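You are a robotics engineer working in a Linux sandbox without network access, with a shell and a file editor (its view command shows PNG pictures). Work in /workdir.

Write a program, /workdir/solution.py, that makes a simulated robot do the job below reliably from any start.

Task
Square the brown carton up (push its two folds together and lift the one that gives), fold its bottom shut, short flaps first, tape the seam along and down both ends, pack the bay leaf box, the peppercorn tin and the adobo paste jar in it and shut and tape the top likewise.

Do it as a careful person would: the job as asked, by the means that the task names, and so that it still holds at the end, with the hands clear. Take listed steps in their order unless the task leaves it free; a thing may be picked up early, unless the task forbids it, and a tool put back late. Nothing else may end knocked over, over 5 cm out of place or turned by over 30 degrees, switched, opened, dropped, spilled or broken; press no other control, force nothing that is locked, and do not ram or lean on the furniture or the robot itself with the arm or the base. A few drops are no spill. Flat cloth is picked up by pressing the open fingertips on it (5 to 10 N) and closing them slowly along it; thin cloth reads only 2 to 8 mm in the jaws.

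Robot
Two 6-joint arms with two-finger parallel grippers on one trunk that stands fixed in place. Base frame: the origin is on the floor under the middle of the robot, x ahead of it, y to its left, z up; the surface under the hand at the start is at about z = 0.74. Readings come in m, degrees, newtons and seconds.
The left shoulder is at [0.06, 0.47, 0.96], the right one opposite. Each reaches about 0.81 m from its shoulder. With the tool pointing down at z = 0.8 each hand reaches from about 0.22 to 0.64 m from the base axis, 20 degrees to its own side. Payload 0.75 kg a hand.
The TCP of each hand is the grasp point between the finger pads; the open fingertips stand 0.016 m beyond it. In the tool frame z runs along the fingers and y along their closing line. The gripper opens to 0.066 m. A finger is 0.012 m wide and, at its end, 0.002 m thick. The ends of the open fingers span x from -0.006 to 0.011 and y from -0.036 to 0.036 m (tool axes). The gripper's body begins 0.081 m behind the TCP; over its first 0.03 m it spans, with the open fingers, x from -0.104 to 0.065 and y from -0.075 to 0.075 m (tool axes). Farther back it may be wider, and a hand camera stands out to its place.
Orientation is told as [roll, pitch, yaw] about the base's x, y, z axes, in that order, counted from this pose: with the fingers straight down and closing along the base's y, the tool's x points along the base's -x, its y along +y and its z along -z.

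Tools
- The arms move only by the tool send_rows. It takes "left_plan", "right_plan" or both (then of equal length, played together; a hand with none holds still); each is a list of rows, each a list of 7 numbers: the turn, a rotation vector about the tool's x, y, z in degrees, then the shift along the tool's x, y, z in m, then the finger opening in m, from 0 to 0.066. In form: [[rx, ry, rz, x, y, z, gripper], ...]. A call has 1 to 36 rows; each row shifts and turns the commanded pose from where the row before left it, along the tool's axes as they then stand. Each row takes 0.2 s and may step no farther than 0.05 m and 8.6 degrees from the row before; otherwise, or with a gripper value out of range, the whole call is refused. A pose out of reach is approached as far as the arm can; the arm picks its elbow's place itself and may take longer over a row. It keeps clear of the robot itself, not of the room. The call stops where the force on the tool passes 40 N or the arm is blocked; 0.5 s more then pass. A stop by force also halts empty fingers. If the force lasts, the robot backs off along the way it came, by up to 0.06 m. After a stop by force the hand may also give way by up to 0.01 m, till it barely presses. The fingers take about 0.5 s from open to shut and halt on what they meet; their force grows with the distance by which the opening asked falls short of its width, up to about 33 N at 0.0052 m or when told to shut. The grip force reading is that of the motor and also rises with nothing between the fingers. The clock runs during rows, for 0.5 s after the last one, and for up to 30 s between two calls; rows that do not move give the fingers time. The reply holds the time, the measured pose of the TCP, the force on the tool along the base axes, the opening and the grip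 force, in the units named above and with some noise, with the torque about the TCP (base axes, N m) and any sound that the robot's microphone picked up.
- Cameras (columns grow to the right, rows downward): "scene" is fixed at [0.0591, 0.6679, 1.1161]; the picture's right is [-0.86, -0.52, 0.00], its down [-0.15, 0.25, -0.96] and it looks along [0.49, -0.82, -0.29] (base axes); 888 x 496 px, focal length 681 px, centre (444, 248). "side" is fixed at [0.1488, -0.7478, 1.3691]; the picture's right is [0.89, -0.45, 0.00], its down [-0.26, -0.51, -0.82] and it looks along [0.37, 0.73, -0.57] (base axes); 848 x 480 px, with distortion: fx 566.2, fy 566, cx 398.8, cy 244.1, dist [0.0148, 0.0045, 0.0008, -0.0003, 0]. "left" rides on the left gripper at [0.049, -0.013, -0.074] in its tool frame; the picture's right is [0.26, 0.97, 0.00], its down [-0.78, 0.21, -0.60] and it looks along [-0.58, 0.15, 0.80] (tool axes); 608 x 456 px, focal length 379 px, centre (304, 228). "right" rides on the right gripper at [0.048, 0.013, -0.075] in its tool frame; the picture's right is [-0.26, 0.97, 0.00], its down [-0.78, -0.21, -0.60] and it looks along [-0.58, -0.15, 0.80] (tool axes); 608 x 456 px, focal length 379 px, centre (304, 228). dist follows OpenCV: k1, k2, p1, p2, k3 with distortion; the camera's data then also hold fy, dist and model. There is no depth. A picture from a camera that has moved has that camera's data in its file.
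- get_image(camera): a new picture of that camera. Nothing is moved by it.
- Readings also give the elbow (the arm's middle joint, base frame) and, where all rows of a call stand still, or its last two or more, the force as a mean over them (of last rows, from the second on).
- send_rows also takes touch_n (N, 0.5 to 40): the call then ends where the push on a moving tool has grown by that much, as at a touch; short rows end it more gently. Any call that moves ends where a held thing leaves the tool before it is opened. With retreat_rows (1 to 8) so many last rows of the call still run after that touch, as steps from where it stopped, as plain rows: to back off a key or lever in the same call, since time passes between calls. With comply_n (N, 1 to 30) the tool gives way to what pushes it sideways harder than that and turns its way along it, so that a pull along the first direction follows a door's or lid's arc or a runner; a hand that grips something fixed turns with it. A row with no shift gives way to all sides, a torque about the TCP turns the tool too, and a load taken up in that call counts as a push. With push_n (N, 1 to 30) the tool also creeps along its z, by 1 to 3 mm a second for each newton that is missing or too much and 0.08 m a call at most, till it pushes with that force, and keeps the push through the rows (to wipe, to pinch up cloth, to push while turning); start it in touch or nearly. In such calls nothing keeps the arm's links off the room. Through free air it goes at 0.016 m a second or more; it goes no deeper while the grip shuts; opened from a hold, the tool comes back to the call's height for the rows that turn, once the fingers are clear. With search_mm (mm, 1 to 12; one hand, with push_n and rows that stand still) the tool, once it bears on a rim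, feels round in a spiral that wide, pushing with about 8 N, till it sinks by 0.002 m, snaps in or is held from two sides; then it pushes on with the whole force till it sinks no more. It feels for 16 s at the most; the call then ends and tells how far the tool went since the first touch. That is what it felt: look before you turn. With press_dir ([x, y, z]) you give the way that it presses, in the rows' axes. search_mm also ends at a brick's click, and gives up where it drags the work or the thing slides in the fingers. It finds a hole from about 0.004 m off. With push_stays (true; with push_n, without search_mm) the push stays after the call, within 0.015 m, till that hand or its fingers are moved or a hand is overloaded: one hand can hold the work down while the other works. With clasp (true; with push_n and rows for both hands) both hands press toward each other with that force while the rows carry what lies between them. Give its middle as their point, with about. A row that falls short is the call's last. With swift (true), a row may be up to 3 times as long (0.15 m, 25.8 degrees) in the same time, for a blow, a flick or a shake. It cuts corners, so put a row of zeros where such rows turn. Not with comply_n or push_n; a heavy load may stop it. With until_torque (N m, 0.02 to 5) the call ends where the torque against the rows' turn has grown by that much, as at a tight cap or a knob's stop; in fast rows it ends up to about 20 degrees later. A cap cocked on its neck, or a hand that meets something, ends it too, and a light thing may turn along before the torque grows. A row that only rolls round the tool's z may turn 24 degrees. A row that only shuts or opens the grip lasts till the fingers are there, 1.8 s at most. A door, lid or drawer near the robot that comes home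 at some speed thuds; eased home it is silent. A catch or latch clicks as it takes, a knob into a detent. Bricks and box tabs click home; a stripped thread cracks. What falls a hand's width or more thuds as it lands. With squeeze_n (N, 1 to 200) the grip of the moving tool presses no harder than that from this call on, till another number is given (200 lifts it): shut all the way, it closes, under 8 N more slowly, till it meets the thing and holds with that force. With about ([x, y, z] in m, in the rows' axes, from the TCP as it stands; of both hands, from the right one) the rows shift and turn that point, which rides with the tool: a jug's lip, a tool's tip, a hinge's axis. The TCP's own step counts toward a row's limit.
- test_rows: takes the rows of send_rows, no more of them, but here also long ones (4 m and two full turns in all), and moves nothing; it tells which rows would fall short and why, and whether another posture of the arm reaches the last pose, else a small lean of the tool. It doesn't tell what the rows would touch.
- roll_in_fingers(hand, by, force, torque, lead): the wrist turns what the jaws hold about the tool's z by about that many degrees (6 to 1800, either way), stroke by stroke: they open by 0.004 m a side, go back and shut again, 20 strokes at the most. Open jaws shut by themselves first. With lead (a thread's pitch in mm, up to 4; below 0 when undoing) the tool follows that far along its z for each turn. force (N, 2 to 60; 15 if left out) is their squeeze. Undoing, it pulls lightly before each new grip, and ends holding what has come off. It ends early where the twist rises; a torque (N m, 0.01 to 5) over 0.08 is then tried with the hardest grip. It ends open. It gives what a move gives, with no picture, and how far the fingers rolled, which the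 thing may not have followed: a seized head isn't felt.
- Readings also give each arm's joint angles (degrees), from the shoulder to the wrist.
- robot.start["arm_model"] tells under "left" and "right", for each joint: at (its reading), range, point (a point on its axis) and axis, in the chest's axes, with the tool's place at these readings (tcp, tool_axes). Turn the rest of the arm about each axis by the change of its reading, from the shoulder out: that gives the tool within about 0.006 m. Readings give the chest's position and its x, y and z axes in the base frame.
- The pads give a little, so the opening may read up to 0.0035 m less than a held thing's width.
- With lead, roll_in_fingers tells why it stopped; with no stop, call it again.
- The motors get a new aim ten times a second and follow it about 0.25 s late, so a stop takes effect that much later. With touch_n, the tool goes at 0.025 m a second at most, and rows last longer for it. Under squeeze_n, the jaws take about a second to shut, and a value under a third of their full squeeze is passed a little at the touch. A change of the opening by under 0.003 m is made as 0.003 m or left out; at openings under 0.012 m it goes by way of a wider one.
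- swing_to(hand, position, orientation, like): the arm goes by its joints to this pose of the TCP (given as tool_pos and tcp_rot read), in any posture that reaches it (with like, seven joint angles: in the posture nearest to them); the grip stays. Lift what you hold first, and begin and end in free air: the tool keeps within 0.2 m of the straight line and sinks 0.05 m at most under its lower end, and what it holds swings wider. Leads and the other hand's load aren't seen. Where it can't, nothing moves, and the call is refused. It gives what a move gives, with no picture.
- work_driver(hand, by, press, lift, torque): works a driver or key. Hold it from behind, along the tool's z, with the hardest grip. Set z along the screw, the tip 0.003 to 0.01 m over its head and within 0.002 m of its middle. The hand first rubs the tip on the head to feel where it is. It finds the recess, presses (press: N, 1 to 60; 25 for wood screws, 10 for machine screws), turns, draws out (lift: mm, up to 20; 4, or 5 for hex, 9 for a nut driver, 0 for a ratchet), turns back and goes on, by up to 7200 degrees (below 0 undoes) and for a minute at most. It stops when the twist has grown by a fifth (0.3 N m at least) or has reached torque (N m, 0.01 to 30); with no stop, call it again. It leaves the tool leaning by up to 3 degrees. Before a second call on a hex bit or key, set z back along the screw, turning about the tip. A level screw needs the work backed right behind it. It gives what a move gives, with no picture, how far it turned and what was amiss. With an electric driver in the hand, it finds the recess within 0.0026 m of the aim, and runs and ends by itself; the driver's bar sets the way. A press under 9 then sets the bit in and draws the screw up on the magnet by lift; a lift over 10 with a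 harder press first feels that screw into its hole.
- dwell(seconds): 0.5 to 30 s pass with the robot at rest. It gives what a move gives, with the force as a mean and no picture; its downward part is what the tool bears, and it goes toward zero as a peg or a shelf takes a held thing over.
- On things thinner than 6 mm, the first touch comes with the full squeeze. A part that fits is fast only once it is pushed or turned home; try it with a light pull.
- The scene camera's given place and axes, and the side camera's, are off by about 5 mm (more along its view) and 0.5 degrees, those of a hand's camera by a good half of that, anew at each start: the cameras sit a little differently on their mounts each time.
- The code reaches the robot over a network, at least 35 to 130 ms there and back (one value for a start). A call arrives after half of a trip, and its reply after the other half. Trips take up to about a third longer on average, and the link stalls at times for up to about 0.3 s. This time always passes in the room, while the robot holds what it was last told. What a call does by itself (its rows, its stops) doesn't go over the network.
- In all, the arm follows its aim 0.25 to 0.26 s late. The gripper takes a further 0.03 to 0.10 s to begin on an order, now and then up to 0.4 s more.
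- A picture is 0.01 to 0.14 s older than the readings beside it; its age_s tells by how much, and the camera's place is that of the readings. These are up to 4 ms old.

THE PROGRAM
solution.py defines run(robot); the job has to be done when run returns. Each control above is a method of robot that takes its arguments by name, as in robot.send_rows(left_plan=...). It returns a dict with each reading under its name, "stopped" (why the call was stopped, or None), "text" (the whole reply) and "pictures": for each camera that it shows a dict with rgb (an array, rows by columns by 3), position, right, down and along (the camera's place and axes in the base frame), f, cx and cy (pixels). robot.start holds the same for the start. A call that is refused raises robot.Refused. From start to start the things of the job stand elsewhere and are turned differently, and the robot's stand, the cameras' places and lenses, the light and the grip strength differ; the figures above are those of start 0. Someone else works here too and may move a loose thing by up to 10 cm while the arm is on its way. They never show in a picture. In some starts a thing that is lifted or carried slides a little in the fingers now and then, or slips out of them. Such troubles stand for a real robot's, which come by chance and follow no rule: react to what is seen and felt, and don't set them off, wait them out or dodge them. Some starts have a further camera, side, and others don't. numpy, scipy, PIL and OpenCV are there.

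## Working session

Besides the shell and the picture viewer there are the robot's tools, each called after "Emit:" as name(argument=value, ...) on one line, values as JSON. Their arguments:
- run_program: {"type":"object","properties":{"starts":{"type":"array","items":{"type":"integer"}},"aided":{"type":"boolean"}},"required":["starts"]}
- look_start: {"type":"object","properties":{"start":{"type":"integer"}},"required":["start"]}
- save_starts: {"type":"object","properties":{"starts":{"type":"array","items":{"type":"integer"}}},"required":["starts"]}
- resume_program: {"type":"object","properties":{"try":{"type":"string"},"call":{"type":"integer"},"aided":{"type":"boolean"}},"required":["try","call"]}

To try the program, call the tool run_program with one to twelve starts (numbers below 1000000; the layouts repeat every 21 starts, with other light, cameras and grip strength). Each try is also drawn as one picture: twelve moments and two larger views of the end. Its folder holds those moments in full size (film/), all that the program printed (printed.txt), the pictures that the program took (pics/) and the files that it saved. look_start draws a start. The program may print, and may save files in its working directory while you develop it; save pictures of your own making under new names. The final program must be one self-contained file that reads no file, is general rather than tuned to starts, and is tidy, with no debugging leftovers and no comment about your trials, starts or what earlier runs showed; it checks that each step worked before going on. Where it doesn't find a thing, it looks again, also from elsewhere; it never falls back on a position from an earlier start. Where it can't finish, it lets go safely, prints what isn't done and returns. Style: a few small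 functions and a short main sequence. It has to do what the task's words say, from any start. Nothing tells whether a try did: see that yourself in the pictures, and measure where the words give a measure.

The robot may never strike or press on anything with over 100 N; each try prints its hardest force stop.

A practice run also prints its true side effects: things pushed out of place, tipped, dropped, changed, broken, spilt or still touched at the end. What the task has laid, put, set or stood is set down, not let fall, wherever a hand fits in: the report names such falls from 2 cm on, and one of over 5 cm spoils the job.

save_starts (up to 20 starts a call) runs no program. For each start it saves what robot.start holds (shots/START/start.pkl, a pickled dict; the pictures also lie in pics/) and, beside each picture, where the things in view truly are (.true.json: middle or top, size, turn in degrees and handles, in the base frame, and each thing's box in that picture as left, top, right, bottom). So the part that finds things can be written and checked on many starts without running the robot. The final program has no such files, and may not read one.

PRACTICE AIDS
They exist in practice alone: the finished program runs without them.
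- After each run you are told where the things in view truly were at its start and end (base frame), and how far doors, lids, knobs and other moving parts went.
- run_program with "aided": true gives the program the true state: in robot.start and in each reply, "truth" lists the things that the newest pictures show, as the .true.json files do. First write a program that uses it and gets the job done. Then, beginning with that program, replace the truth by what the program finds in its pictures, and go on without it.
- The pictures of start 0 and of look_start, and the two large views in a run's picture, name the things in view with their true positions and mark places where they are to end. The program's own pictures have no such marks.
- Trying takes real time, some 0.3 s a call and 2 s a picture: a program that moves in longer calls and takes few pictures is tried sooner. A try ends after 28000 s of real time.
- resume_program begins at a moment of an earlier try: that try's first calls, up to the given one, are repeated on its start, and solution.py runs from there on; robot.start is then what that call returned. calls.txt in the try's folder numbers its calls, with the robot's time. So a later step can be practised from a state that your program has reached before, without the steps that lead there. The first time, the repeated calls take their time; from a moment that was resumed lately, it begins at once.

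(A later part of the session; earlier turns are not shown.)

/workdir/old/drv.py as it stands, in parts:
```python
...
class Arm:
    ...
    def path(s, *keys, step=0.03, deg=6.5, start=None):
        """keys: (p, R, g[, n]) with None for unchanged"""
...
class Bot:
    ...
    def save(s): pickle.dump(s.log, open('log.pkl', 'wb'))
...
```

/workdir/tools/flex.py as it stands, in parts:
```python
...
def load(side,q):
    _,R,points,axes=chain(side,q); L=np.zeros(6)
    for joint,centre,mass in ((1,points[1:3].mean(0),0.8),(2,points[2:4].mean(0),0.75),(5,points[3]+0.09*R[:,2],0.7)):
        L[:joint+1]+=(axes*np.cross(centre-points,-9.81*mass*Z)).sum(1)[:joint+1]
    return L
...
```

View /tmp/end.png

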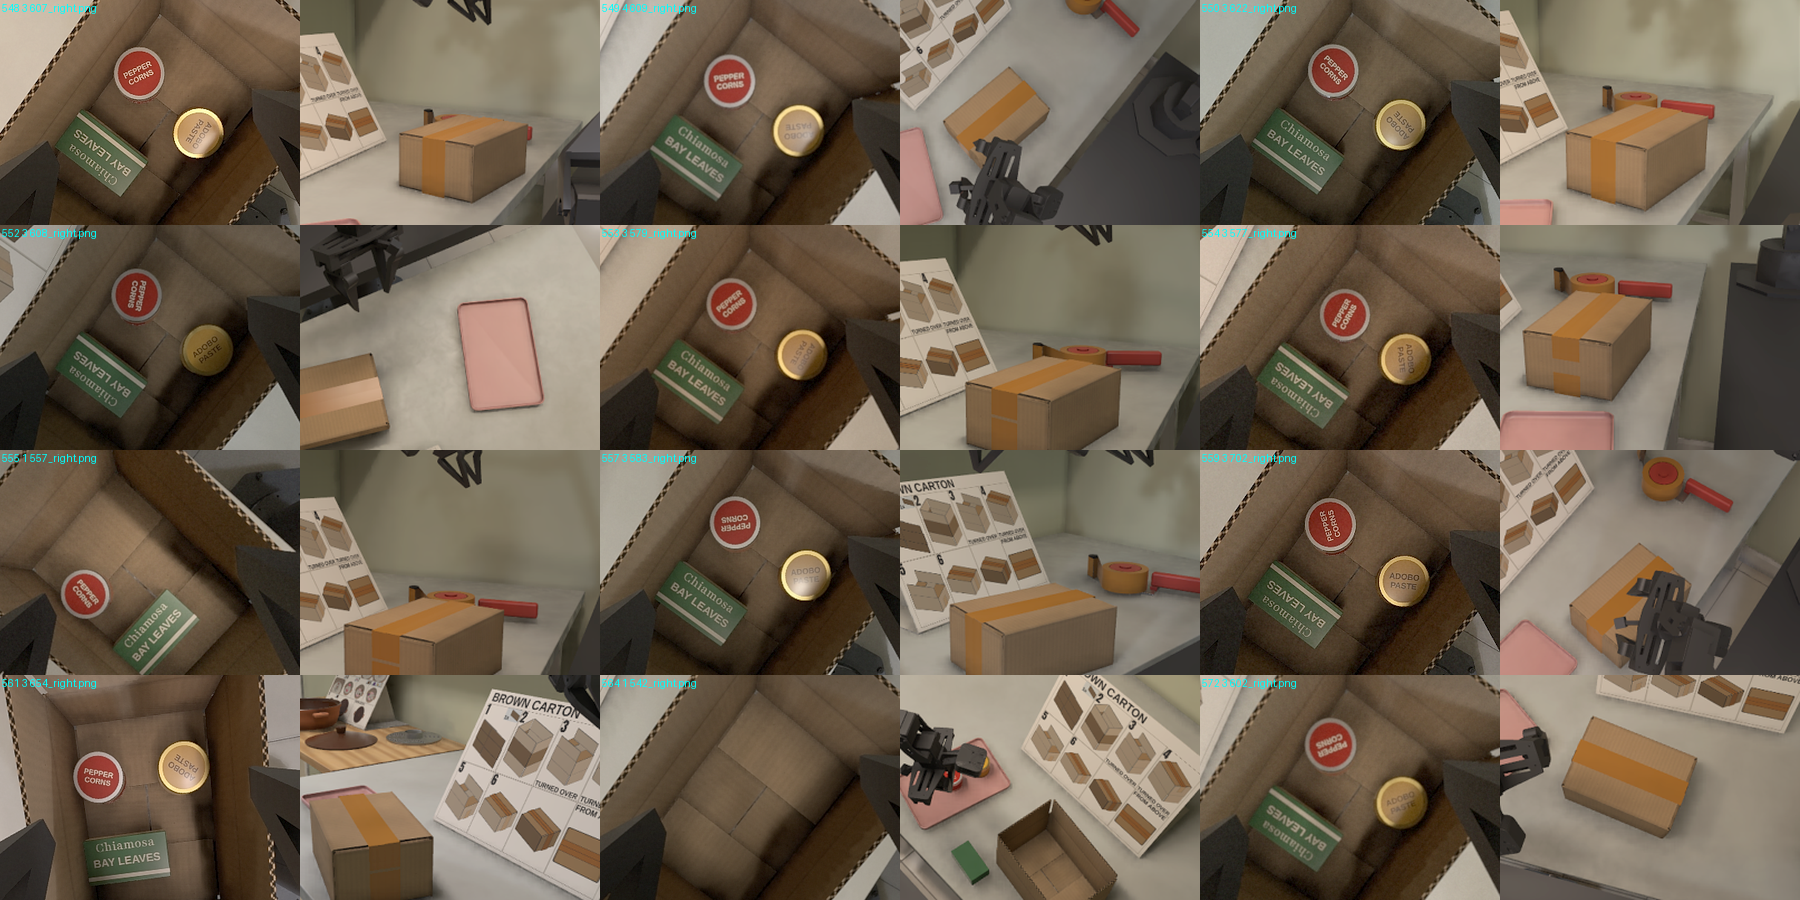

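View /workdir/runs/109_start564/film.png

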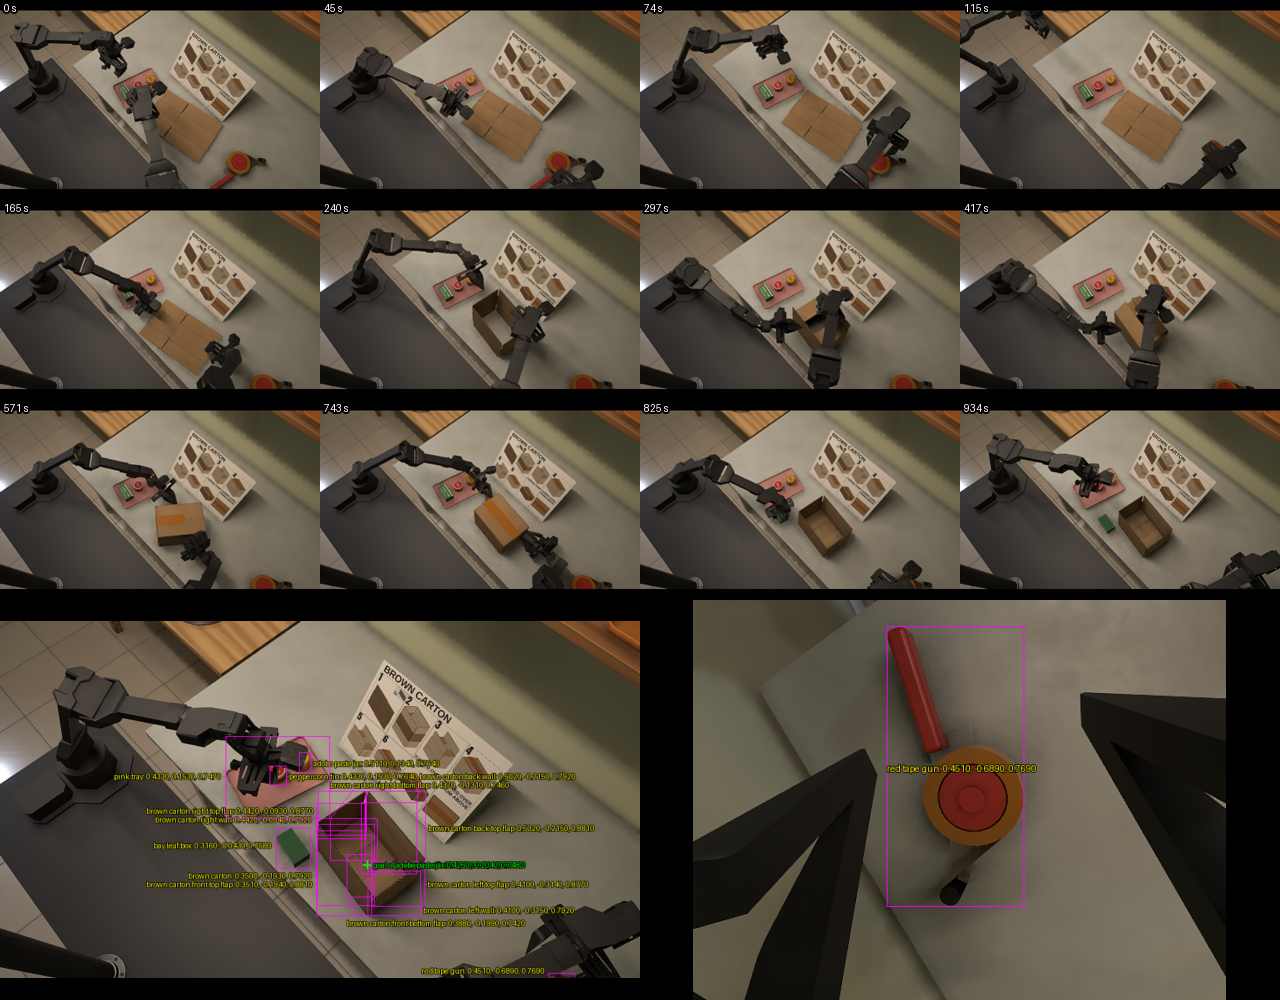

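```bash
cd /workdir; python3 - <<'E'
import glob,json,os
from PIL import Image, ImageDraw
d='runs/109_start555'
fs=sorted(glob.glob(d+'/pics/*_right.png'),key=lambda f:int(os.path.basename(f).split('_')[0]))
sel=[f for f in fs if 520<=int(os.path.basename(f).split('_')[0])<=620]
im=Image.new('RGB',(304*6,228*3))
for i,f in enumerate(sel[:18]):
    a=Image.open(f).convert('RGB').resize((304,228)); j=json.load(open(f[:-3]+'json'))
    ImageDraw.Draw(a).text((2,2),os.path.basename(f)+str([round(x,2) for x in j['position']]),fill=(0,255,255))
    im.paste(a,((i%6)*304,(i//6)*228))
im.save('/tmp/a.png'); print(len(sel))
E
ls src; wc -l src/*; grep -n "adrift\|def anchor\|def withdraw\|swing" src/*.py
```

```text
15
a_geo.py
b_arm.py
c_see.py
d_survey.py
d_things.py
e_carton.py
f_flaps.py
g_tape.py
h_plan.py
i_pack.py
k_job.py
z_main.py
   200 src/a_geo.py
   256 src/b_arm.py
   280 src/c_see.py
    42 src/d_survey.py
   206 src/d_things.py
   220 src/e_carton.py
   183 src/f_flaps.py
   170 src/g_tape.py
   181 src/h_plan.py
   234 src/i_pack.py
   299 src/k_job.py
    33 src/z_main.py
  2304 total
src/b_arm.py:51:        self.adrift = False             # whether a stop has left its commanded pose in doubt
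src/b_arm.py:127:        self.aim, self.adrift = self.command(), True
src/b_arm.py:142:    def swing(self, p, R, grip, near):
src/b_arm.py:195:        paths = [pose and arm.swing(*pose[:3], like) for arm, pose, like in zip(self.arms, (left, right), near)]
src/b_arm.py:202:    def anchor(self, arm):
src/b_arm.py:206:            reply = self.robot.swing_to(
src/b_arm.py:212:            raise Trouble(f'the {arm.side} arm cannot swing: {refusal}') from None
src/b_arm.py:213:        arm.aim, arm.adrift = (p, R), False
src/g_tape.py:8:LOOSE_GRIP = 14                                  # a squeeze that carries it, but lets it swing
src/g_tape.py:29:    """Grips the handle from above and lets the gun swing in the fingers till it bears on the hand."""
src/i_pack.py:131:    """Carries a thing to a pose: level and straight if the joints can follow, else higher up, as a swing dips."""
src/k_job.py:256:    def withdraw(self):
src/k_job.py:261:            if arm.adrift:
```

View /tmp/a.png

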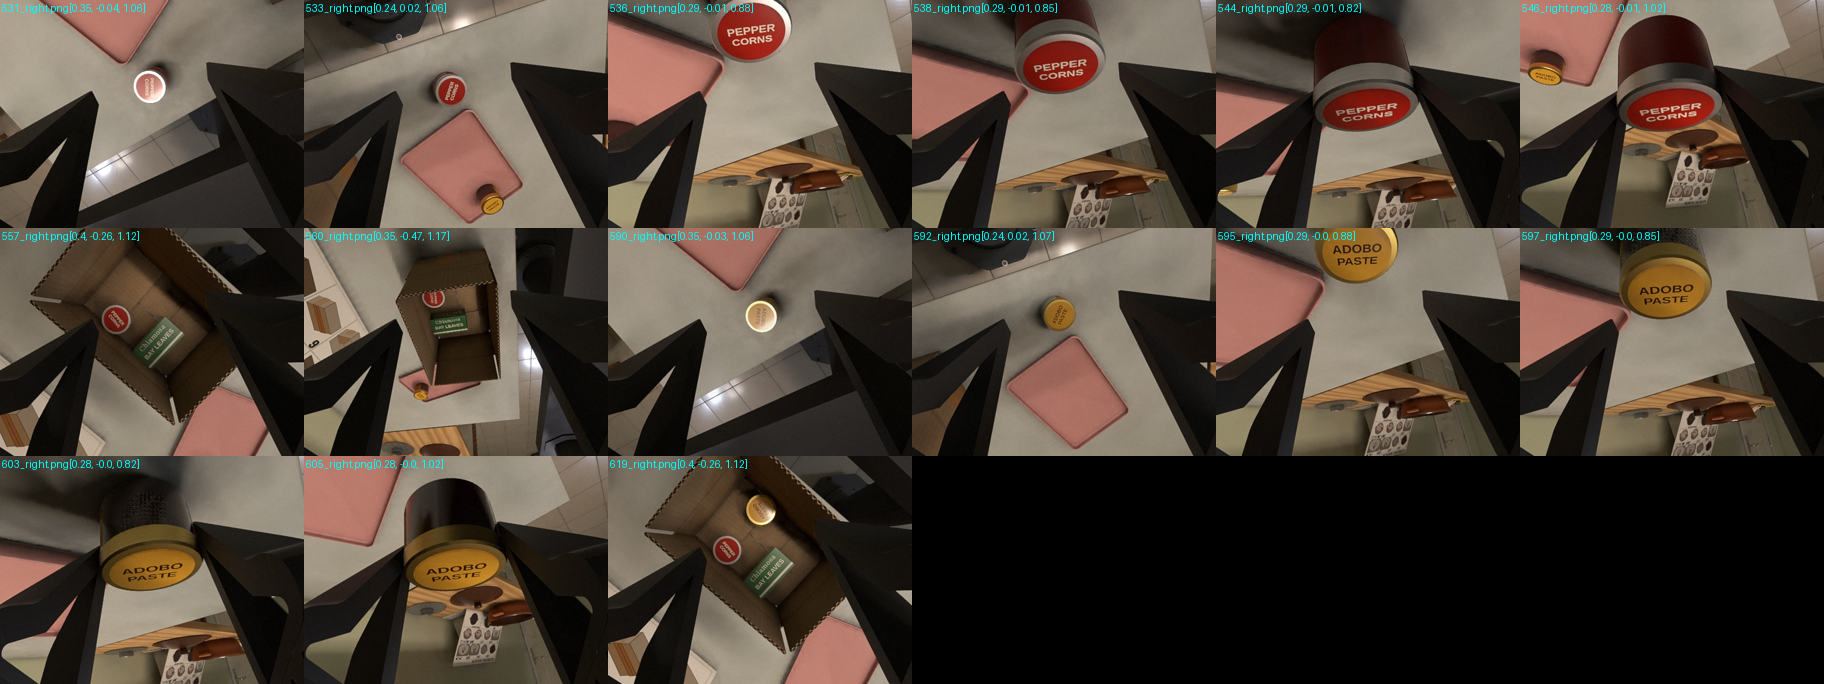

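```bash
cd /workdir; cat src/b_arm.py
```

```text
# ---------------------------------------------------------------- arms

TIP = V(0.002, 0, 0.016)
EASY_WRIST = V(0, 0, 1.5, 0, 1.5, 0)


def with_tip(point, axes, grip=0, push=NONE, tip=TIP):
    """The pose (place, axes, opening, push) that has a point of the fingers at a point of the room."""
    return point - axes @ tip, axes, grip, push


def raised(pose, height):
    return pose[0] + Z * height, pose[1], pose[2], NONE


def in_reach(side, pose):
    """A pose, drawn toward the shoulder as far as the arm needs."""
    p, R = pose[:2]
    for _ in range(40):
        if np.linalg.norm(p - R[:, 2] * HAND - SHOULDER[side]) > 0.57:
            p = p + 0.005 * unit((SHOULDER[side] - p) * V(1, 1, 0))
    return (p, *pose[1:])


def above(poses, height):
    """The poses of both hands, raised and within reach."""
    return [in_reach(side, raised(pose, height)) for side, pose in zip(SHOULDER, poses)]


def way_out(arm):
    """Poses that take a hand's push off, back it away a little and lift it, if it is low or holds the gun."""
    p, R = arm.at
    lift = np.clip(1.05 - p[2], 0.06 * (arm.load[0] > 0), 0.17)
    back = (p - R[:, 2] * V(0.015, 0.015, 0), R, arm.grip, NONE)
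    poses = (p, *back[1:]), back, in_reach(arm.side, raised(back, lift))
    return [pose for pose in poses if lift and inverse(arm.side, *pose[:2]) is not None]


class Arm:
    """One arm. Poses are true ones: the errors of the readings are allowed for."""

    def __init__(self, side, reply):
        self.side = side
        self.errors = np.zeros(12)      # joint offsets, then shift and turn of the camera on its mount
        self.grey = np.zeros(2)         # the tint that the table has in its camera
        self.way = np.zeros(6)          # the direction in which each joint last moved
        self.trim = np.zeros(6)         # how much each joint was measured to lag beyond the model
        self.grip, self.push = OPEN, np.zeros(3)
        self.load = (0.0, np.zeros(3))  # mass in the hand, and its centre in the tool's frame
        self.lever = np.zeros(3)        # where the push acts, in the tool's frame
        self.adrift = False             # whether a stop has left its commanded pose in doubt
        self.read(reply)
        self.aim = (forward(side, self.reading)[0] + V(0.001, 0, 0.0055), DOWN)
        self.target = self.reading.copy()

    def read(self, reply):
        get = lambda name: np.array(reply[f'{self.side}_{name}'], float)
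        q = np.radians(np.delete(get('joint angles'), 2)) * JOINT_SIGNS[self.side]
        R = Rotation.from_euler('xyz', get('tcp_rot'), degrees=True).as_matrix() @ DOWN
        self.reading = refine(self.side, q, get('tool_pos'), R)
        self.force, self.opening = get('wrist_force'), float(get('opening'))

    @property
    def at(self):
        return forward(self.side, self.reading + self.errors[:6])

    @property
    def goal(self):
        return forward(self.side, self.target + self.errors[:6])

    @property
    def pose(self):
        return (*self.goal, self.grip, self.push)

    def point(self, local):
        """Where a point of the tool is."""
        p, R = self.at
        return p + R @ local

    def solve(self, p, R, near):
        """Joint angles for a pose: within their limits, or hardly farther out than they are."""
        q, now = posture(self.side, p, R, near), self.reading + self.errors[:6]
        if q is None or np.any(q < np.minimum(JOINT_MIN, now - 0.03)) or np.any(q > np.maximum(JOINT_MAX, now + 0.03)):
            raise Trouble(f'the {self.side} hand cannot reach {np.round(p, 3)}')
        return q

    def steps(self, path):
        """A path in joint readings, with the opening and push at each."""
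        q, steps = self.target + self.errors[:6], []
        for p, R, grip, push in path:
            q = self.solve(p, R, q)
            steps.append((q - self.errors[:6], grip, push))
        return steps

    def strain(self):
        """How far the soft joints give under the hand's push and load."""
        weight, R = 9.81 * self.load[0] * Z, self.goal[1]
        wrench = np.r_[self.push + weight, np.cross(R @ self.load[1], weight) + np.cross(R @ self.lever, self.push)]
        return jacobian(self.side, self.target).T @ wrench / STIFFNESS

    def command(self):
        return forward(self.side, self.target - lag(self.side, self.target, self.way) - self.trim + self.strain())

    def row(self, q, grip, push):
        """The row that takes the commanded pose to where it must be for the hand to push so at q."""
        self.way = np.clip(self.way + (q - self.target) / math.radians(0.4), -1, 1)
        self.target, self.grip, self.push = q, grip, push
        (p, R), (p0, R0) = self.command(), self.aim
        twist, shift = np.degrees(rotvec(R0.T @ R)), R0.T @ (p - p0)
        twist *= min(1, 8.5 / (np.linalg.norm(twist) + 1e-9))
        shift *= min(1, 0.049 / (np.linalg.norm(shift) + 1e-9))
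        self.aim = (p0 + R0 @ shift, R0 @ spin(np.radians(twist)))
        return [float(value) for value in (*twist, *shift, grip)]

    def compliance(self):
        """How far the hand gives to a force, as a matrix."""
        J = jacobian(self.side, self.target)[:3]
        return J / STIFFNESS @ J.T

    def miss(self):
        return self.goal[0] - self.at[0]

    def halted(self):
        """After a stop the commanded pose is the measured one."""
        self.target, self.push = self.reading.copy(), np.zeros(3)
        self.trim[:] = 0
        self.aim, self.adrift = self.command(), True

    def line(self, *keys, step=0.03, after=None):
        """Poses along straight lines through keys (place, axes, opening, push); None keeps a value."""
        poses = list(after or [])
        for key in keys:
            p0, R0, _, f0 = last = poses[-1] if poses else self.pose
            p1, R1, grip, f1 = (old if new is None else new for new, old in zip((*key, None, None, None), last))
            twist = rotvec(R0.T @ R1)
            n = math.ceil(max(np.linalg.norm(p1 - p0) / step, angle_between(R0, R1) / 6.5,
                              np.linalg.norm(f1 - f0) / 4, 1) - 1e-6)
            poses += [(p0 + (p1 - p0) * t, R0 @ spin(twist * t), grip, f0 + (f1 - f0) * t)
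                      for t in np.arange(1, n + 1) / n]
        return poses

    def swing(self, p, R, grip, near):
        """Poses along an even move of the joints; where the wrist passes through straight, it moves alone."""
        first, last = self.target + self.errors[:6], self.solve(p, R, near)
        keys = [first, last]
        if first[4] * last[4] < 0:
            straight = first + (last - first) * first[4] / (first[4] - last[4])
            keys[1:1] = [straight + np.eye(6)[4] * np.clip(q[4], -0.23, 0.15) for q in (first, last)]
        poses = []
        for q0, q1 in zip(keys, keys[1:]):
            fine = [forward(self.side, q0 + (q1 - q0) * t) for t in np.linspace(0, 1, 21)]
            pace = max(max(np.linalg.norm(a[0] - b[0]) / 0.035, angle_between(a[1], b[1]) / 7)
                       for a, b in zip(fine, fine[1:]))
            n = max(1, math.ceil(pace * 20), math.ceil(np.abs(q1 - q0).max() / 0.2))
            poses += [(*forward(self.side, q0 + (q1 - q0) * i / n), grip, NONE) for i in range(1, n + 1)]
        return poses


class Rig:
    """Both arms and their cameras."""

    def __init__(self, robot):
        self.robot = robot
        self.arms = self.left, self.right = Arm('left', robot.start), Arm('right', robot.start)
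        self.heard = ''
        self.doubted = None             # where a thing was last missed from close by

    def move(self, left=None, right=None, shortfall=0.012, **options):
        """Plays lists of poses; a hand that is stopped, or falls short by more than is allowed, is trouble."""
        paths = {arm: arm.steps(path) for arm, path in zip(self.arms, (left, right)) if path}
        count = max(map(len, paths.values()), default=0)
        for first in range(0, count, 36):
            rows = range(first, min(count, first + 36))
            plans = {arm.side + '_plan': [arm.row(*path[min(i, len(path) - 1)]) for i in rows]
                     for arm, path in paths.items()}
            reply = self.robot.send_rows(**plans, **options)
            self.left.read(reply)
            self.right.read(reply)
            self.heard = reply.get('heard', '')
            halted = [arm for arm in paths if reply['stopped']
                      or f'{arm.side} hand out of reach' in reply['text'] and np.linalg.norm(arm.miss()) > shortfall]
            for arm in halted:
                arm.halted()
            if halted:
                raise Trouble(reply['stopped'] or f'the {halted[0].side} hand fell short')
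            if 'thud' in self.heard and self.right.load[0] > 0.4:
                raise Trouble('the tape gun was heard to fall')

    def go(self, left, right, step=0.03):
        """Moves each hand that is given a pose there along a straight line."""
        self.move(*[pose and arm.line(pose, step=step) for arm, pose in zip(self.arms, (left, right))])

    def travel(self, left, right, near=(EASY_WRIST, EASY_WRIST)):
        """Swings each hand that is given a pose there through free air, and sees that it arrives."""
        paths = [pose and arm.swing(*pose[:3], like) for arm, pose, like in zip(self.arms, (left, right), near)]
        self.move(*paths, shortfall=np.inf)
        for arm, path in zip(self.arms, paths):
            if path and (np.abs(arm.reading - arm.target).max() > 0.2 or np.linalg.norm(arm.miss()) > 0.02):
                say('    REPOSTURE', arm.side, np.degrees(arm.reading - arm.target).round())
                self.anchor(arm)

    def anchor(self, arm):
        """Gives an arm its commanded pose and posture outright, where rows only add to the last."""
        p, R = arm.command()
        try:
            reply = self.robot.swing_to(
                hand=arm.side, position=p.tolist(),
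                orientation=Rotation.from_matrix(R @ DOWN).as_euler('xyz', degrees=True).tolist(),
                like=np.insert(np.degrees(arm.target * JOINT_SIGNS[arm.side]), 2, 0).tolist())
        except self.robot.Refused as refusal:
            arm.halted()
            raise Trouble(f'the {arm.side} arm cannot swing: {refusal}') from None
        arm.aim, arm.adrift = (p, R), False
        arm.read(reply)

    def follow(self, hands, angles, strength=1.15):
        """Bends a flap by the poses hands(angle, strength), and adapts the strength to how the flap keeps up."""
        for angle in angles:
            pushes = [strong[3] - weak[3] for weak, strong in zip(hands(angle, 0), hands(angle, 1))]
            for _ in range(3):
                self.go(*hands(angle, strength), 0.007)
                behind = sum(push @ arm.miss() for arm, push in zip(self.arms, pushes))
                give = sum(push @ arm.compliance() @ push for arm, push in zip(self.arms, pushes))
                show(f'follow {angle} k{strength:.2f} lag{1000 * behind / np.linalg.norm(pushes, axis=1).max():.0f}')
                strength = np.clip(strength + np.clip(0.6 * behind / give, -0.25, 0.2), 0.5, 1.9)
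                if behind < 0.007 * np.linalg.norm(pushes, axis=1).max():
                    break
        return strength

    def one(self, arm, path, **options):
        self.move(**{arm.side: path}, **options)

    def wait(self, seconds):
        reply = self.robot.dwell(seconds=seconds)
        for arm in self.arms:
            arm.read(reply)

    def settle(self, *arms, within=0.0015):
        """Corrects hands in free air till they are where they were sent."""
        for _ in range(3):
            again = {}
            for arm in arms:
                if np.linalg.norm(arm.miss()) > within:
                    miss = arm.reading - arm.target
                    wrong = np.abs(miss) > np.radians([0.08, 0.08, 0.08, 0.3, 0.15, 0.6])
                    arm.trim += miss * wrong
                    arm.way[wrong] = -np.sign(miss[wrong])
                    again[arm.side] = [arm.pose]
            if not again:
                break
            self.move(**again)

    def look(self, arm):
        return View(arm, self.robot.get_image(camera=arm.side)['pictures'][arm.side])
```

```bash
cd /workdir; cat src/i_pack.py; sed -n 205,299p src/k_job.py; cat src/z_main.py
```

```text
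# ---------------------------------------------------------------- packing

# The fingers tilt along the thing's azimuth and grip it off its middle by along; lean and veer help them to reach.
Grasp = namedtuple('Grasp', 'side azimuth tilt along lean veer', defaults=(0, 0))
PACKING_TILT = 27
LIFT = {'left': 0.08, 'right': 0.2}              # the right hand has to pass over the carton
SLOTS = {BAY.name: (-1, 1), TIN.name: (1, 1), JAR.name: (1, -1)}      # corners of the carton


def grasping(kind, item, grasp, grip=OPEN):
    way = heading(grasp.azimuth)
    axes = turn(way, grasp.lean) @ pointing(grasp.azimuth + grasp.veer, grasp.tilt)
    return item.at(0, 0, kind.hull[3] - 0.009) + way * grasp.along, axes, grip, NONE


def grasp_cost(room, kind, item, grasp):
    pose = grasping(kind, item, grasp)
    stages = pose, raised(pose, LIFT[grasp.side])
    if any(inverse(grasp.side, *stage[:2]) is None for stage in stages):
        return 1000.0
    return float(max(room.strain(grasp.side, stage, (kind, TRAY), 0.013) for stage in stages))


def tilted(kind, azimuth, more):
    """A grasp that will do for packing."""
    return Grasp('right', azimuth, PACKING_TILT + more, 0.02 * (kind is BAY))


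def packing_grasp(room, kind, item):
    """The cost of the best grasp with which the right hand can put a thing into the carton, and that grasp."""
    radial = bearing(item.place - SHOULDER['right'])
    azimuths = (item.yaw, item.yaw + 180) if kind.period else radial + np.arange(-60, 61, 15)
    grasps = [tilted(kind, azimuth, more) for azimuth in azimuths for more in (0, 7, 14)]
    unease = lambda grasp: 1 - cosd(grasp.azimuth - radial) + over(grasp.tilt, PACKING_TILT, 7)
    return min((grasp_cost(room, kind, item, grasp) + unease(grasp), grasp) for grasp in grasps)


def fetching_grasp(room, kind, item):
    """Likewise for any grasp of either hand that will do to bring the thing nearer."""
    grasps = []
    for side, tilt, lean in itertools.product(SHOULDER, (5, 20, 30, 40, 48), (0, -7, 7, -14, 14, -20, 20)):
        if kind.period:
            ways = itertools.product((item.yaw, item.yaw + 180), V(0, -1, 1) * (kind.hull[0] - 0.02), (0, -12, 12))
        else:
            ways = [(bearing(item.place - SHOULDER[side]) + turned, 0, 0) for turned in range(-90, 91, 15)]
        grasps += [Grasp(side, azimuth, tilt, along, lean, veer) for azimuth, along, veer in ways]
    twist = lambda grasp: 0.3 * (1 - cosd(grasp.azimuth - bearing(item.place - SHOULDER[grasp.side])))
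    unease = lambda grasp: np.sum((V(*grasp[2:]) / V(45, 0.03, 10, 10)) ** 2) + twist(grasp)
    return min((grasp_cost(room, kind, item, grasp) + unease(grasp), grasp) for grasp in grasps)


def halfway(room, kind, grasp):
    """The best free spot for the right hand to take a thing over: its cost, its site and the grasp to set it down."""
    tray, best = room.site(TRAY), (np.inf, None, None)
    for x, y, yaw in itertools.product(np.arange(room.front + 0.04, room.back - 0.03, 0.015),
                                       np.arange(-0.01, 0.19, 0.015), (35, 55, 75, 95)):
        item = Site(V(x, y, TABLE), yaw)
        foot = item.points(rim_points(kind))
        on_tray = np.all(np.abs((foot - tray.place) @ tray.axes)[:, :2] < V(0.069, 0.114))
        cost = over(-room.gap(foot, (kind, TRAY) if on_tray else (kind,)), -0.018, 0.005) + ((y - 0.07) / 0.1) ** 2
        if cost < min(best[0], 8):
            cost += min(grasp_cost(room, kind, item, tilted(kind, yaw, more)) + more / 7 for more in (0, 7))
            for azimuth in (yaw, yaw - 180) if kind.period else (yaw - 40, yaw - 130):
                way = Grasp(grasp.side, azimuth, grasp.tilt, grasp.along)
                best = min(best, (cost + grasp_cost(room, kind, item, way), item, way), key=lambda choice: choice[0])
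    return best


def route(room, kind):
    """The cost of packing a thing, its first grasp, and the spot and grasp to set it down with if it needs a second."""
    direct = *packing_grasp(room, kind, room.site(kind)), None
    if direct[0] < 3:
        return direct
    cost, grasp = fetching_grasp(room, kind, room.site(kind))
    further, *relay = halfway(room, kind, grasp)
    return direct if direct[0] < 3 + cost + further else (3 + cost + further, grasp, relay)


def check_held(arm, kind):
    if not (0.03 if kind.period else 0.042) < arm.opening < 0.058:
        raise Trouble(f'the {kind.name} is not in the fingers')


def close_on(rig, arm, kind, item, grasp):
    """Comes down on a thing, looking twice on the way, and shuts the fingers; returns its site."""
    send(rig, arm, raised(grasping(kind, item, grasp), LIFT[arm.side]))
    item = hover_over(rig, arm, kind, item, raised(grasping(kind, item, grasp), 0.06))
    pose = grasping(kind, item, grasp)
    wide = (pose[0] + heading(grasp.azimuth - 90) * 0.032 * sind(grasp.lean), *pose[1:])   # room for the lower finger
    hover_over(rig, arm, kind, item, raised(wide, 0.03))
    rig.settle(arm)
    lower_round(rig, arm, raised(wide, 0.018), raised(pose, 0.016), pose)
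    rig.one(arm, [(*pose[:2], 0, NONE)] * 6, squeeze_n=9 if kind is BAY else 16)
    show('gripped', kind)
    return item


def lift_up(rig, arm, kind):
    """Lifts what is gripped; if it was upright, the hand's camera tells whether it has stayed so in the fingers."""
    check_held(arm, kind)
    before = rig.look(arm).marks(kind.colour)
    heights = 0.003, 0.008, 0.016, 0.03, LIFT[arm.side]
    rig.one(arm, arm.line(*[raised(arm.pose, height) for height in heights], step=0.018))
    show('lifted', kind)
    check_held(arm, kind)
    after = rig.look(arm).marks(kind.colour)
    say('      kept', kind.name, (before > 0.5).sum(), '%.2f' % np.mean(after[before > 0.5] < -0.5))
    if kind is LIES[kind.name][0] and ((before > 0.5) & (after < -0.5)).sum() > 0.3 * (before > 0.5).sum():
        raise Trouble(f'the {kind.name} has slid in the fingers')


def release(rig, arm):
    clear = in_reach(arm.side, raised((*arm.goal, OPEN), LIFT[arm.side]))
    rig.one(arm, arm.line(*[(None, None, OPEN)] * 4, clear, step=0.015))


def turn_in_place(rig, arm, kind, item, grasp):
    """A leaning grasp is too weak to lift with, so it only turns the thing till that runs along the fingers."""
    fingers = arm.goal[1][:, 2]
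    straight = Grasp(arm.side, bearing(fingers), math.degrees(math.acos(-fingers[2])), grasp.along)
    item = Site(item.place - 0.012 * heading(straight.azimuth), straight.azimuth)
    rig.one(arm, arm.line(in_reach(arm.side, grasping(kind, item, straight, 0)), step=0.004))
    show('turned', kind)
    release(rig, arm)
    return item


def ferry(rig, arm, pose):
    """Carries a thing to a pose: level and straight if the joints can follow, else higher up, as a swing dips."""
    joints = [inverse(arm.side, p, R) for p, R, _, _ in [arm.pose, *arm.line(pose, step=0.025)]]
    if any(q is None for q in joints) or np.abs(np.diff(joints, axis=0)).max() > 0.3:
        say('    SWING', arm.side)
        rig.one(arm, arm.line(in_reach(arm.side, raised(arm.pose, 0.07)), step=0.02))
        send(rig, arm, in_reach(arm.side, raised(pose, 0.07)))
    rig.one(arm, arm.line(pose, step=0.025))


def put_down(rig, arm, kind, item, grasp):
    pose = grasping(kind, item, grasp, 0)
    ferry(rig, arm, raised(pose, LIFT[arm.side]))
    rig.one(arm, arm.line(raised(pose, 0.02), step=0.02))
    rig.settle(arm)
    rig.one(arm, arm.line(raised(pose, -0.002), step=0.005))
    show('put', kind)
    check_held(arm, kind)
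    release(rig, arm)
    show('let go', kind)


def in_carton(kind, box, u, v, z, lean=0):
    """The pose that holds a thing so far toward its corner and so high; on the near side it is steeper, to reach."""
    end, side = SLOTS[kind.name]
    tilt = PACKING_TILT - 13 * (side < 0 and z > 0.15)
    axes = turn(box.v, -end * lean) @ box.axes @ pointing(90 * side, tilt)
    return box.at(end * u, side * v, kind.hull[3] - 0.005 + z), axes


def put_in(rig, kind, box):
    """Lowers a thing between the open flaps and lets go of it in its corner; the hand always leaves as it came."""
    arm = rig.right
    way = [in_carton(kind, box, *stage) for stage in
           ((0, 0.018, 0.205), (0, 0.018, 0.155), (0, 0.041, 0.135), (0, 0.042, 0.06), (0.04, 0.042, 0.025, 9))]
    way_back = [in_carton(kind, box, 0.04, 0.042, 0.04, 9), *way[-2::-1]]
    ferry(rig, arm, (*way[0], 0))
    rig.settle(arm)
    try:
        rig.move(right=arm.line(*way[1:], step=0.012))
        rig.settle(arm)
        show('in', kind)
        rig.move(right=arm.line(in_carton(kind, box, 0.04, 0.042, 0.007, 9), step=0.005))
        show('floor', kind)
        check_held(arm, kind)
        rig.move(right=arm.line(*[(None, None, 0.062)] * 3))
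    finally:
        rig.move(right=arm.line(*[pose for pose in way_back if pose[0][2] > arm.at[0][2]], step=0.012))
    show('packed', kind)


def shows_inside(view, box, kind):
    """Whether a thing's colour is seen on the carton's floor; deep shade is left out, as its colours are false."""
    floor = view.cover([box.points(block((-0.105, 0.105), (-0.07, 0.07), (0.01, 0.05)))], view.pose) > view.hidden
    light = view.rgb.max(2)[floor]
    return ((view.marks(LIES[kind.name][0].colour)[floor] > 0.5) & (light > 0.8 * np.median(light))).sum() > 100


def toppling(side, lie, site, tilt, angle, gap=0):
    """The shut fingertips on the left face of a thing on edge, when it has tipped by an angle to its right."""
    _, half, _, height = lie.hull
    point = site.at(0, -half) + site.axes @ turn(X, angle) @ V(0, 2 * half + 0.003 + gap, height - 0.012)
    return with_tip(point, pointing(bearing(site.place - SHOULDER[side]), tilt), 0)


def topple(rig, room, lie, site):
    """Pushes a thing that stands on edge over: onto its underside, unless there is no room on that side."""
    length, half, _, height = lie.hull
    last, alone = bearing((height, 2 * half)) + 12, [room.things[lie.name][0]]

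    def cost(choice):
        arm, way, tilt = choice
        poses = [toppling(arm.side, lie, way, tilt, *stage) for stage in ((0, 0.025), (last, 0))]
        landing = way.points(block((-length, length), (-half - height - 0.02, 0), [0.02]))
        return (sum(room.strain(arm.side, pose, alone) for pose in poses) + room.crowding(landing, alone)
                + over(room.front + 0.03, landing[:, 0].mean(), 0.005)
                + 10 * (way is not site and lie.period > 180) + tilt / 15)
    arm, site, tilt = min(itertools.product(rig.arms, [site, site.moved(yaw=180)], (15, 30, 45)), key=cost)
    start = toppling(arm.side, lie, site, tilt, 0, 0.025)
    park(rig, rig.left if arm is rig.right else rig.right)
    send(rig, arm, in_reach(arm.side, raised(start, 0.12)))
    rig.one(arm, arm.line(raised(start, 0.025)))
    rig.settle(arm)
    lower_round(rig, arm, start)
    arc = [toppling(arm.side, lie, site, tilt, angle) for angle in np.linspace(0, last, 9)]
    rig.one(arm, arm.line(*arc, step=0.005))
    rig.one(arm, arm.line(in_reach(arm.side, raised(arm.pose, 0.12))))


def find_lying(rig, room, arm, kind):
    """The site of a thing that may have fallen. A tin or jar is noted as it lies; the others are first laid flat."""
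    for _ in range(7):
        before = room.site(kind)
        lie, site = search(rig, arm, LIES[kind.name], before)
        if kind.name in LIDDED:
            kind = lie
        if not room.note(kind, site).near(before, 0.05, 1000):      # it is seen better from right above
            continue
        if lie is GUN_UPSIDE_DOWN:
            room.note(kind, turn_gun_over(rig, site, room.parking))
        elif lie.hull == kind.hull:
            return site
        else:
            topple(rig, room, lie, site)
    raise Trouble(f'the {kind.name} could not be laid flat')
        if cost > 200:
            raise Trouble(f'the {kind.name} is out of reach')
        return kind, grasp, relay

    def strike_off(self, kind):
        self.waiting.remove(kind)
        del self.room.things[kind.name]

    def is_packed(self, kind):
        """Looks into the carton, from a second place if need be, and strikes a thing off if it is seen there."""
        box = self.carton.site
        for u in (0, 0.07):
            if shows_inside(view_from(self.rig, self.rig.right, box.at(u, 0, 0.38), box.place, 40), box, kind):
                self.strike_off(kind)
                return True
        return False

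    def pack_one(self):
        """Takes the next thing to the carton, by way of a spot between the hands if need be."""
        rig, room = self.rig, self.room
        room.note(BOX, self.carton.site)
        for _ in range(6):
            kind, grasp, relay = self.next_to_pack()
            arm = getattr(rig, grasp.side)
            park(rig, rig.left if arm is rig.right else rig.right)
            before = room.site(kind)
            item = room.note(kind, look_for(rig, arm, kind, before))
            if not item.near(before, 0.02, 360) or kind.period and abs(sind(item.yaw - before.yaw)) > 0.17:
                continue
            self.in_hand = arm, kind, lambda: put_down(rig, arm, kind, item, grasp)
            item = close_on(rig, arm, kind, item, grasp)
            if abs(grasp.lean) > 7:
                room.note(kind, turn_in_place(rig, arm, kind, item, grasp))
            elif relay:
                lift_up(rig, arm, kind)
                put_down(rig, arm, kind, room.note(kind, relay[0]), relay[1])
            else:
                lift_up(rig, arm, kind)
                put_in(rig, kind, self.carton.site)
                self.in_hand = None
                if not self.is_packed(kind):
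                    self.flaws.append(f'the {kind.name} is not seen in the carton')
                    self.strike_off(kind)
                return self.see()
            self.in_hand = None
        raise Trouble(f'the {kind.name} could not be brought to the carton')

    def pack(self, count):
        while len(self.waiting) > 3 - count:
            self.pack_one()

    def withdraw(self):
        """Lifts both hands clear; puts back what one of them holds, or looks for what it has lost."""
        rig = self.rig
        rig.move(*[arm.line(*way_out(arm), step=0.015) for arm in rig.arms])
        for arm in rig.arms:
            if arm.adrift:
                rig.anchor(arm)
        if self.in_hand:
            arm, kind, put_back = self.in_hand
            if arm.grip == 0 and arm.opening > 0.012:
                put_back()
            elif arm.grip == 0:
                self.lost = arm, kind
                self.room.note(kind, Site(V(*arm.at[0][:2], TABLE), self.room.site(kind).yaw))
            arm.load, arm.lever, self.in_hand = (0, NONE), NONE, None
        if self.lost:
            arm, kind = self.lost
            if kind is GUN or not self.is_packed(kind):
                find_lying(rig, self.room, arm, kind)
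                self.waiting = [self.room.things[thing.name][0] for thing in self.waiting]
            self.lost = None

    def insist(self, step, times=8):
        """Tries a step till it works; after trouble, withdraws and looks at the carton first."""
        for tries in range(times):
            try:
                if tries:
                    self.withdraw()
                    if self.guesses:
                        self.see()
                return step()
            except (Trouble, ValueError, self.rig.robot.Refused) as error:
                trouble = error
                print('Setback:', trouble)
                say('TROUBLE', error, '@', [f.name for f in traceback.extract_tb(error.__traceback__)][1:])
        raise Trouble(trouble)

    def give_up(self):
        """Puts down what is held, returns the gun if that can be done, and takes the hands away."""
        for step in filter(None, (self.withdraw, self.gun_home and self.return_gun, self.withdraw)):
            try:
                self.insist(step, 1)
            except Trouble as trouble:
                print('Not cleared away, as', trouble)


def steps_of(job):
    return [('finding the things', job.survey),
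            ('making room', job.make_room),
            ('squaring the carton up', job.square_up),
            ('turning its bottom up', job.upend),
            ('shutting its bottom and taping one end', job.tape_end),
            ('turning it round', job.turn_round),
            ('taping the other end of its bottom', job.tape_end),
            ('laying it on its side', lambda: job.turn_over(LAY_BACK)),
            ('standing it up', lambda: job.turn_over(STAND_UP)),
            *[(f'packing thing {count} of 3', lambda count=count: job.pack(count)) for count in (1, 2, 3)],
            ('shutting its top and taping one end', job.tape_end),
            ('turning it round again', job.turn_round),
            ('taping the other end of its top', lambda: job.tape_end(last=True)),
            ('putting the tape gun back', job.return_gun)]


def run(robot):
    job = Job(Rig(robot))
    steps = steps_of(job)
    try:
        while steps:
            job.insist(steps[0][1])
            del steps[0]
    except Trouble as trouble:
        print(f'Stopped, as {trouble}. Not done:', '; '.join(name for name, _ in steps))
        job.give_up()
    for flaw in job.flaws:
        print('Not sure to be right:', flaw)
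    if not steps and not job.flaws:
        print('The carton is packed, and taped below and above.')
```

```bash
cd /workdir; python3 - <<'E'
import glob,json,os
from PIL import Image, ImageDraw
d='runs/109_start564'
fs=sorted(glob.glob(d+'/pics/*.png'),key=lambda f:int(os.path.basename(f).split('_')[0]))
sel=fs[-24:]
im=Image.new('RGB',(304*6,228*4))
for i,f in enumerate(sel):
    a=Image.open(f).convert('RGB').resize((304,228)); j=json.load(open(f[:-3]+'json'))
    ImageDraw.Draw(a).text((2,2),os.path.basename(f)+str([round(x,2) for x in j['position']]),fill=(0,255,255))
    im.paste(a,((i%6)*304,(i//6)*228))
im.save('/tmp/a.png'); print(len(sel))
E
grep -n swing_to runs/109_start564/calls.txt; sed -n 440,476p runs/109_start564/calls.txt
```

```text
24
221:221 396.9 s swing_to
227:227 405.6 s swing_to
359:359 636.1 s swing_to
365:365 644.8 s swing_to
489:489 858.8 s swing_to
530:530 930.4 s swing_to
531:531 931.2 s swing_to
440 773.8 s send_rows
441 777.9 s send_rows
442 781.9 s send_rows
443 783.1 s send_rows
444 784.2 s send_rows
445 785.8 s send_rows
446 792.2 s send_rows
447 792.3 s get_image
448 792.3 s get_image
449 796.9 s send_rows
450 800.6 s send_rows
451 800.7 s get_image
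452 802.0 s send_rows
453 802.1 s get_image
454 804.2 s send_rows
455 805.0 s send_rows
456 805.0 s get_image
457 806.1 s send_rows
458 806.1 s get_image
459 807.0 s send_rows
460 807.7 s send_rows
461 808.5 s send_rows
462 810.0 s send_rows
463 810.8 s send_rows
464 813.8 s send_rows
465 813.8 s get_image
466 815.8 s send_rows
467 815.9 s get_image
468 821.9 s send_rows
469 823.1 s send_rows
470 824.6 s send_rows
471 827.4 s send_rows
472 831.4 s send_rows
473 836.6 s send_rows
474 836.6 s get_image
475 838.1 s send_rows
476 838.1 s get_image
```

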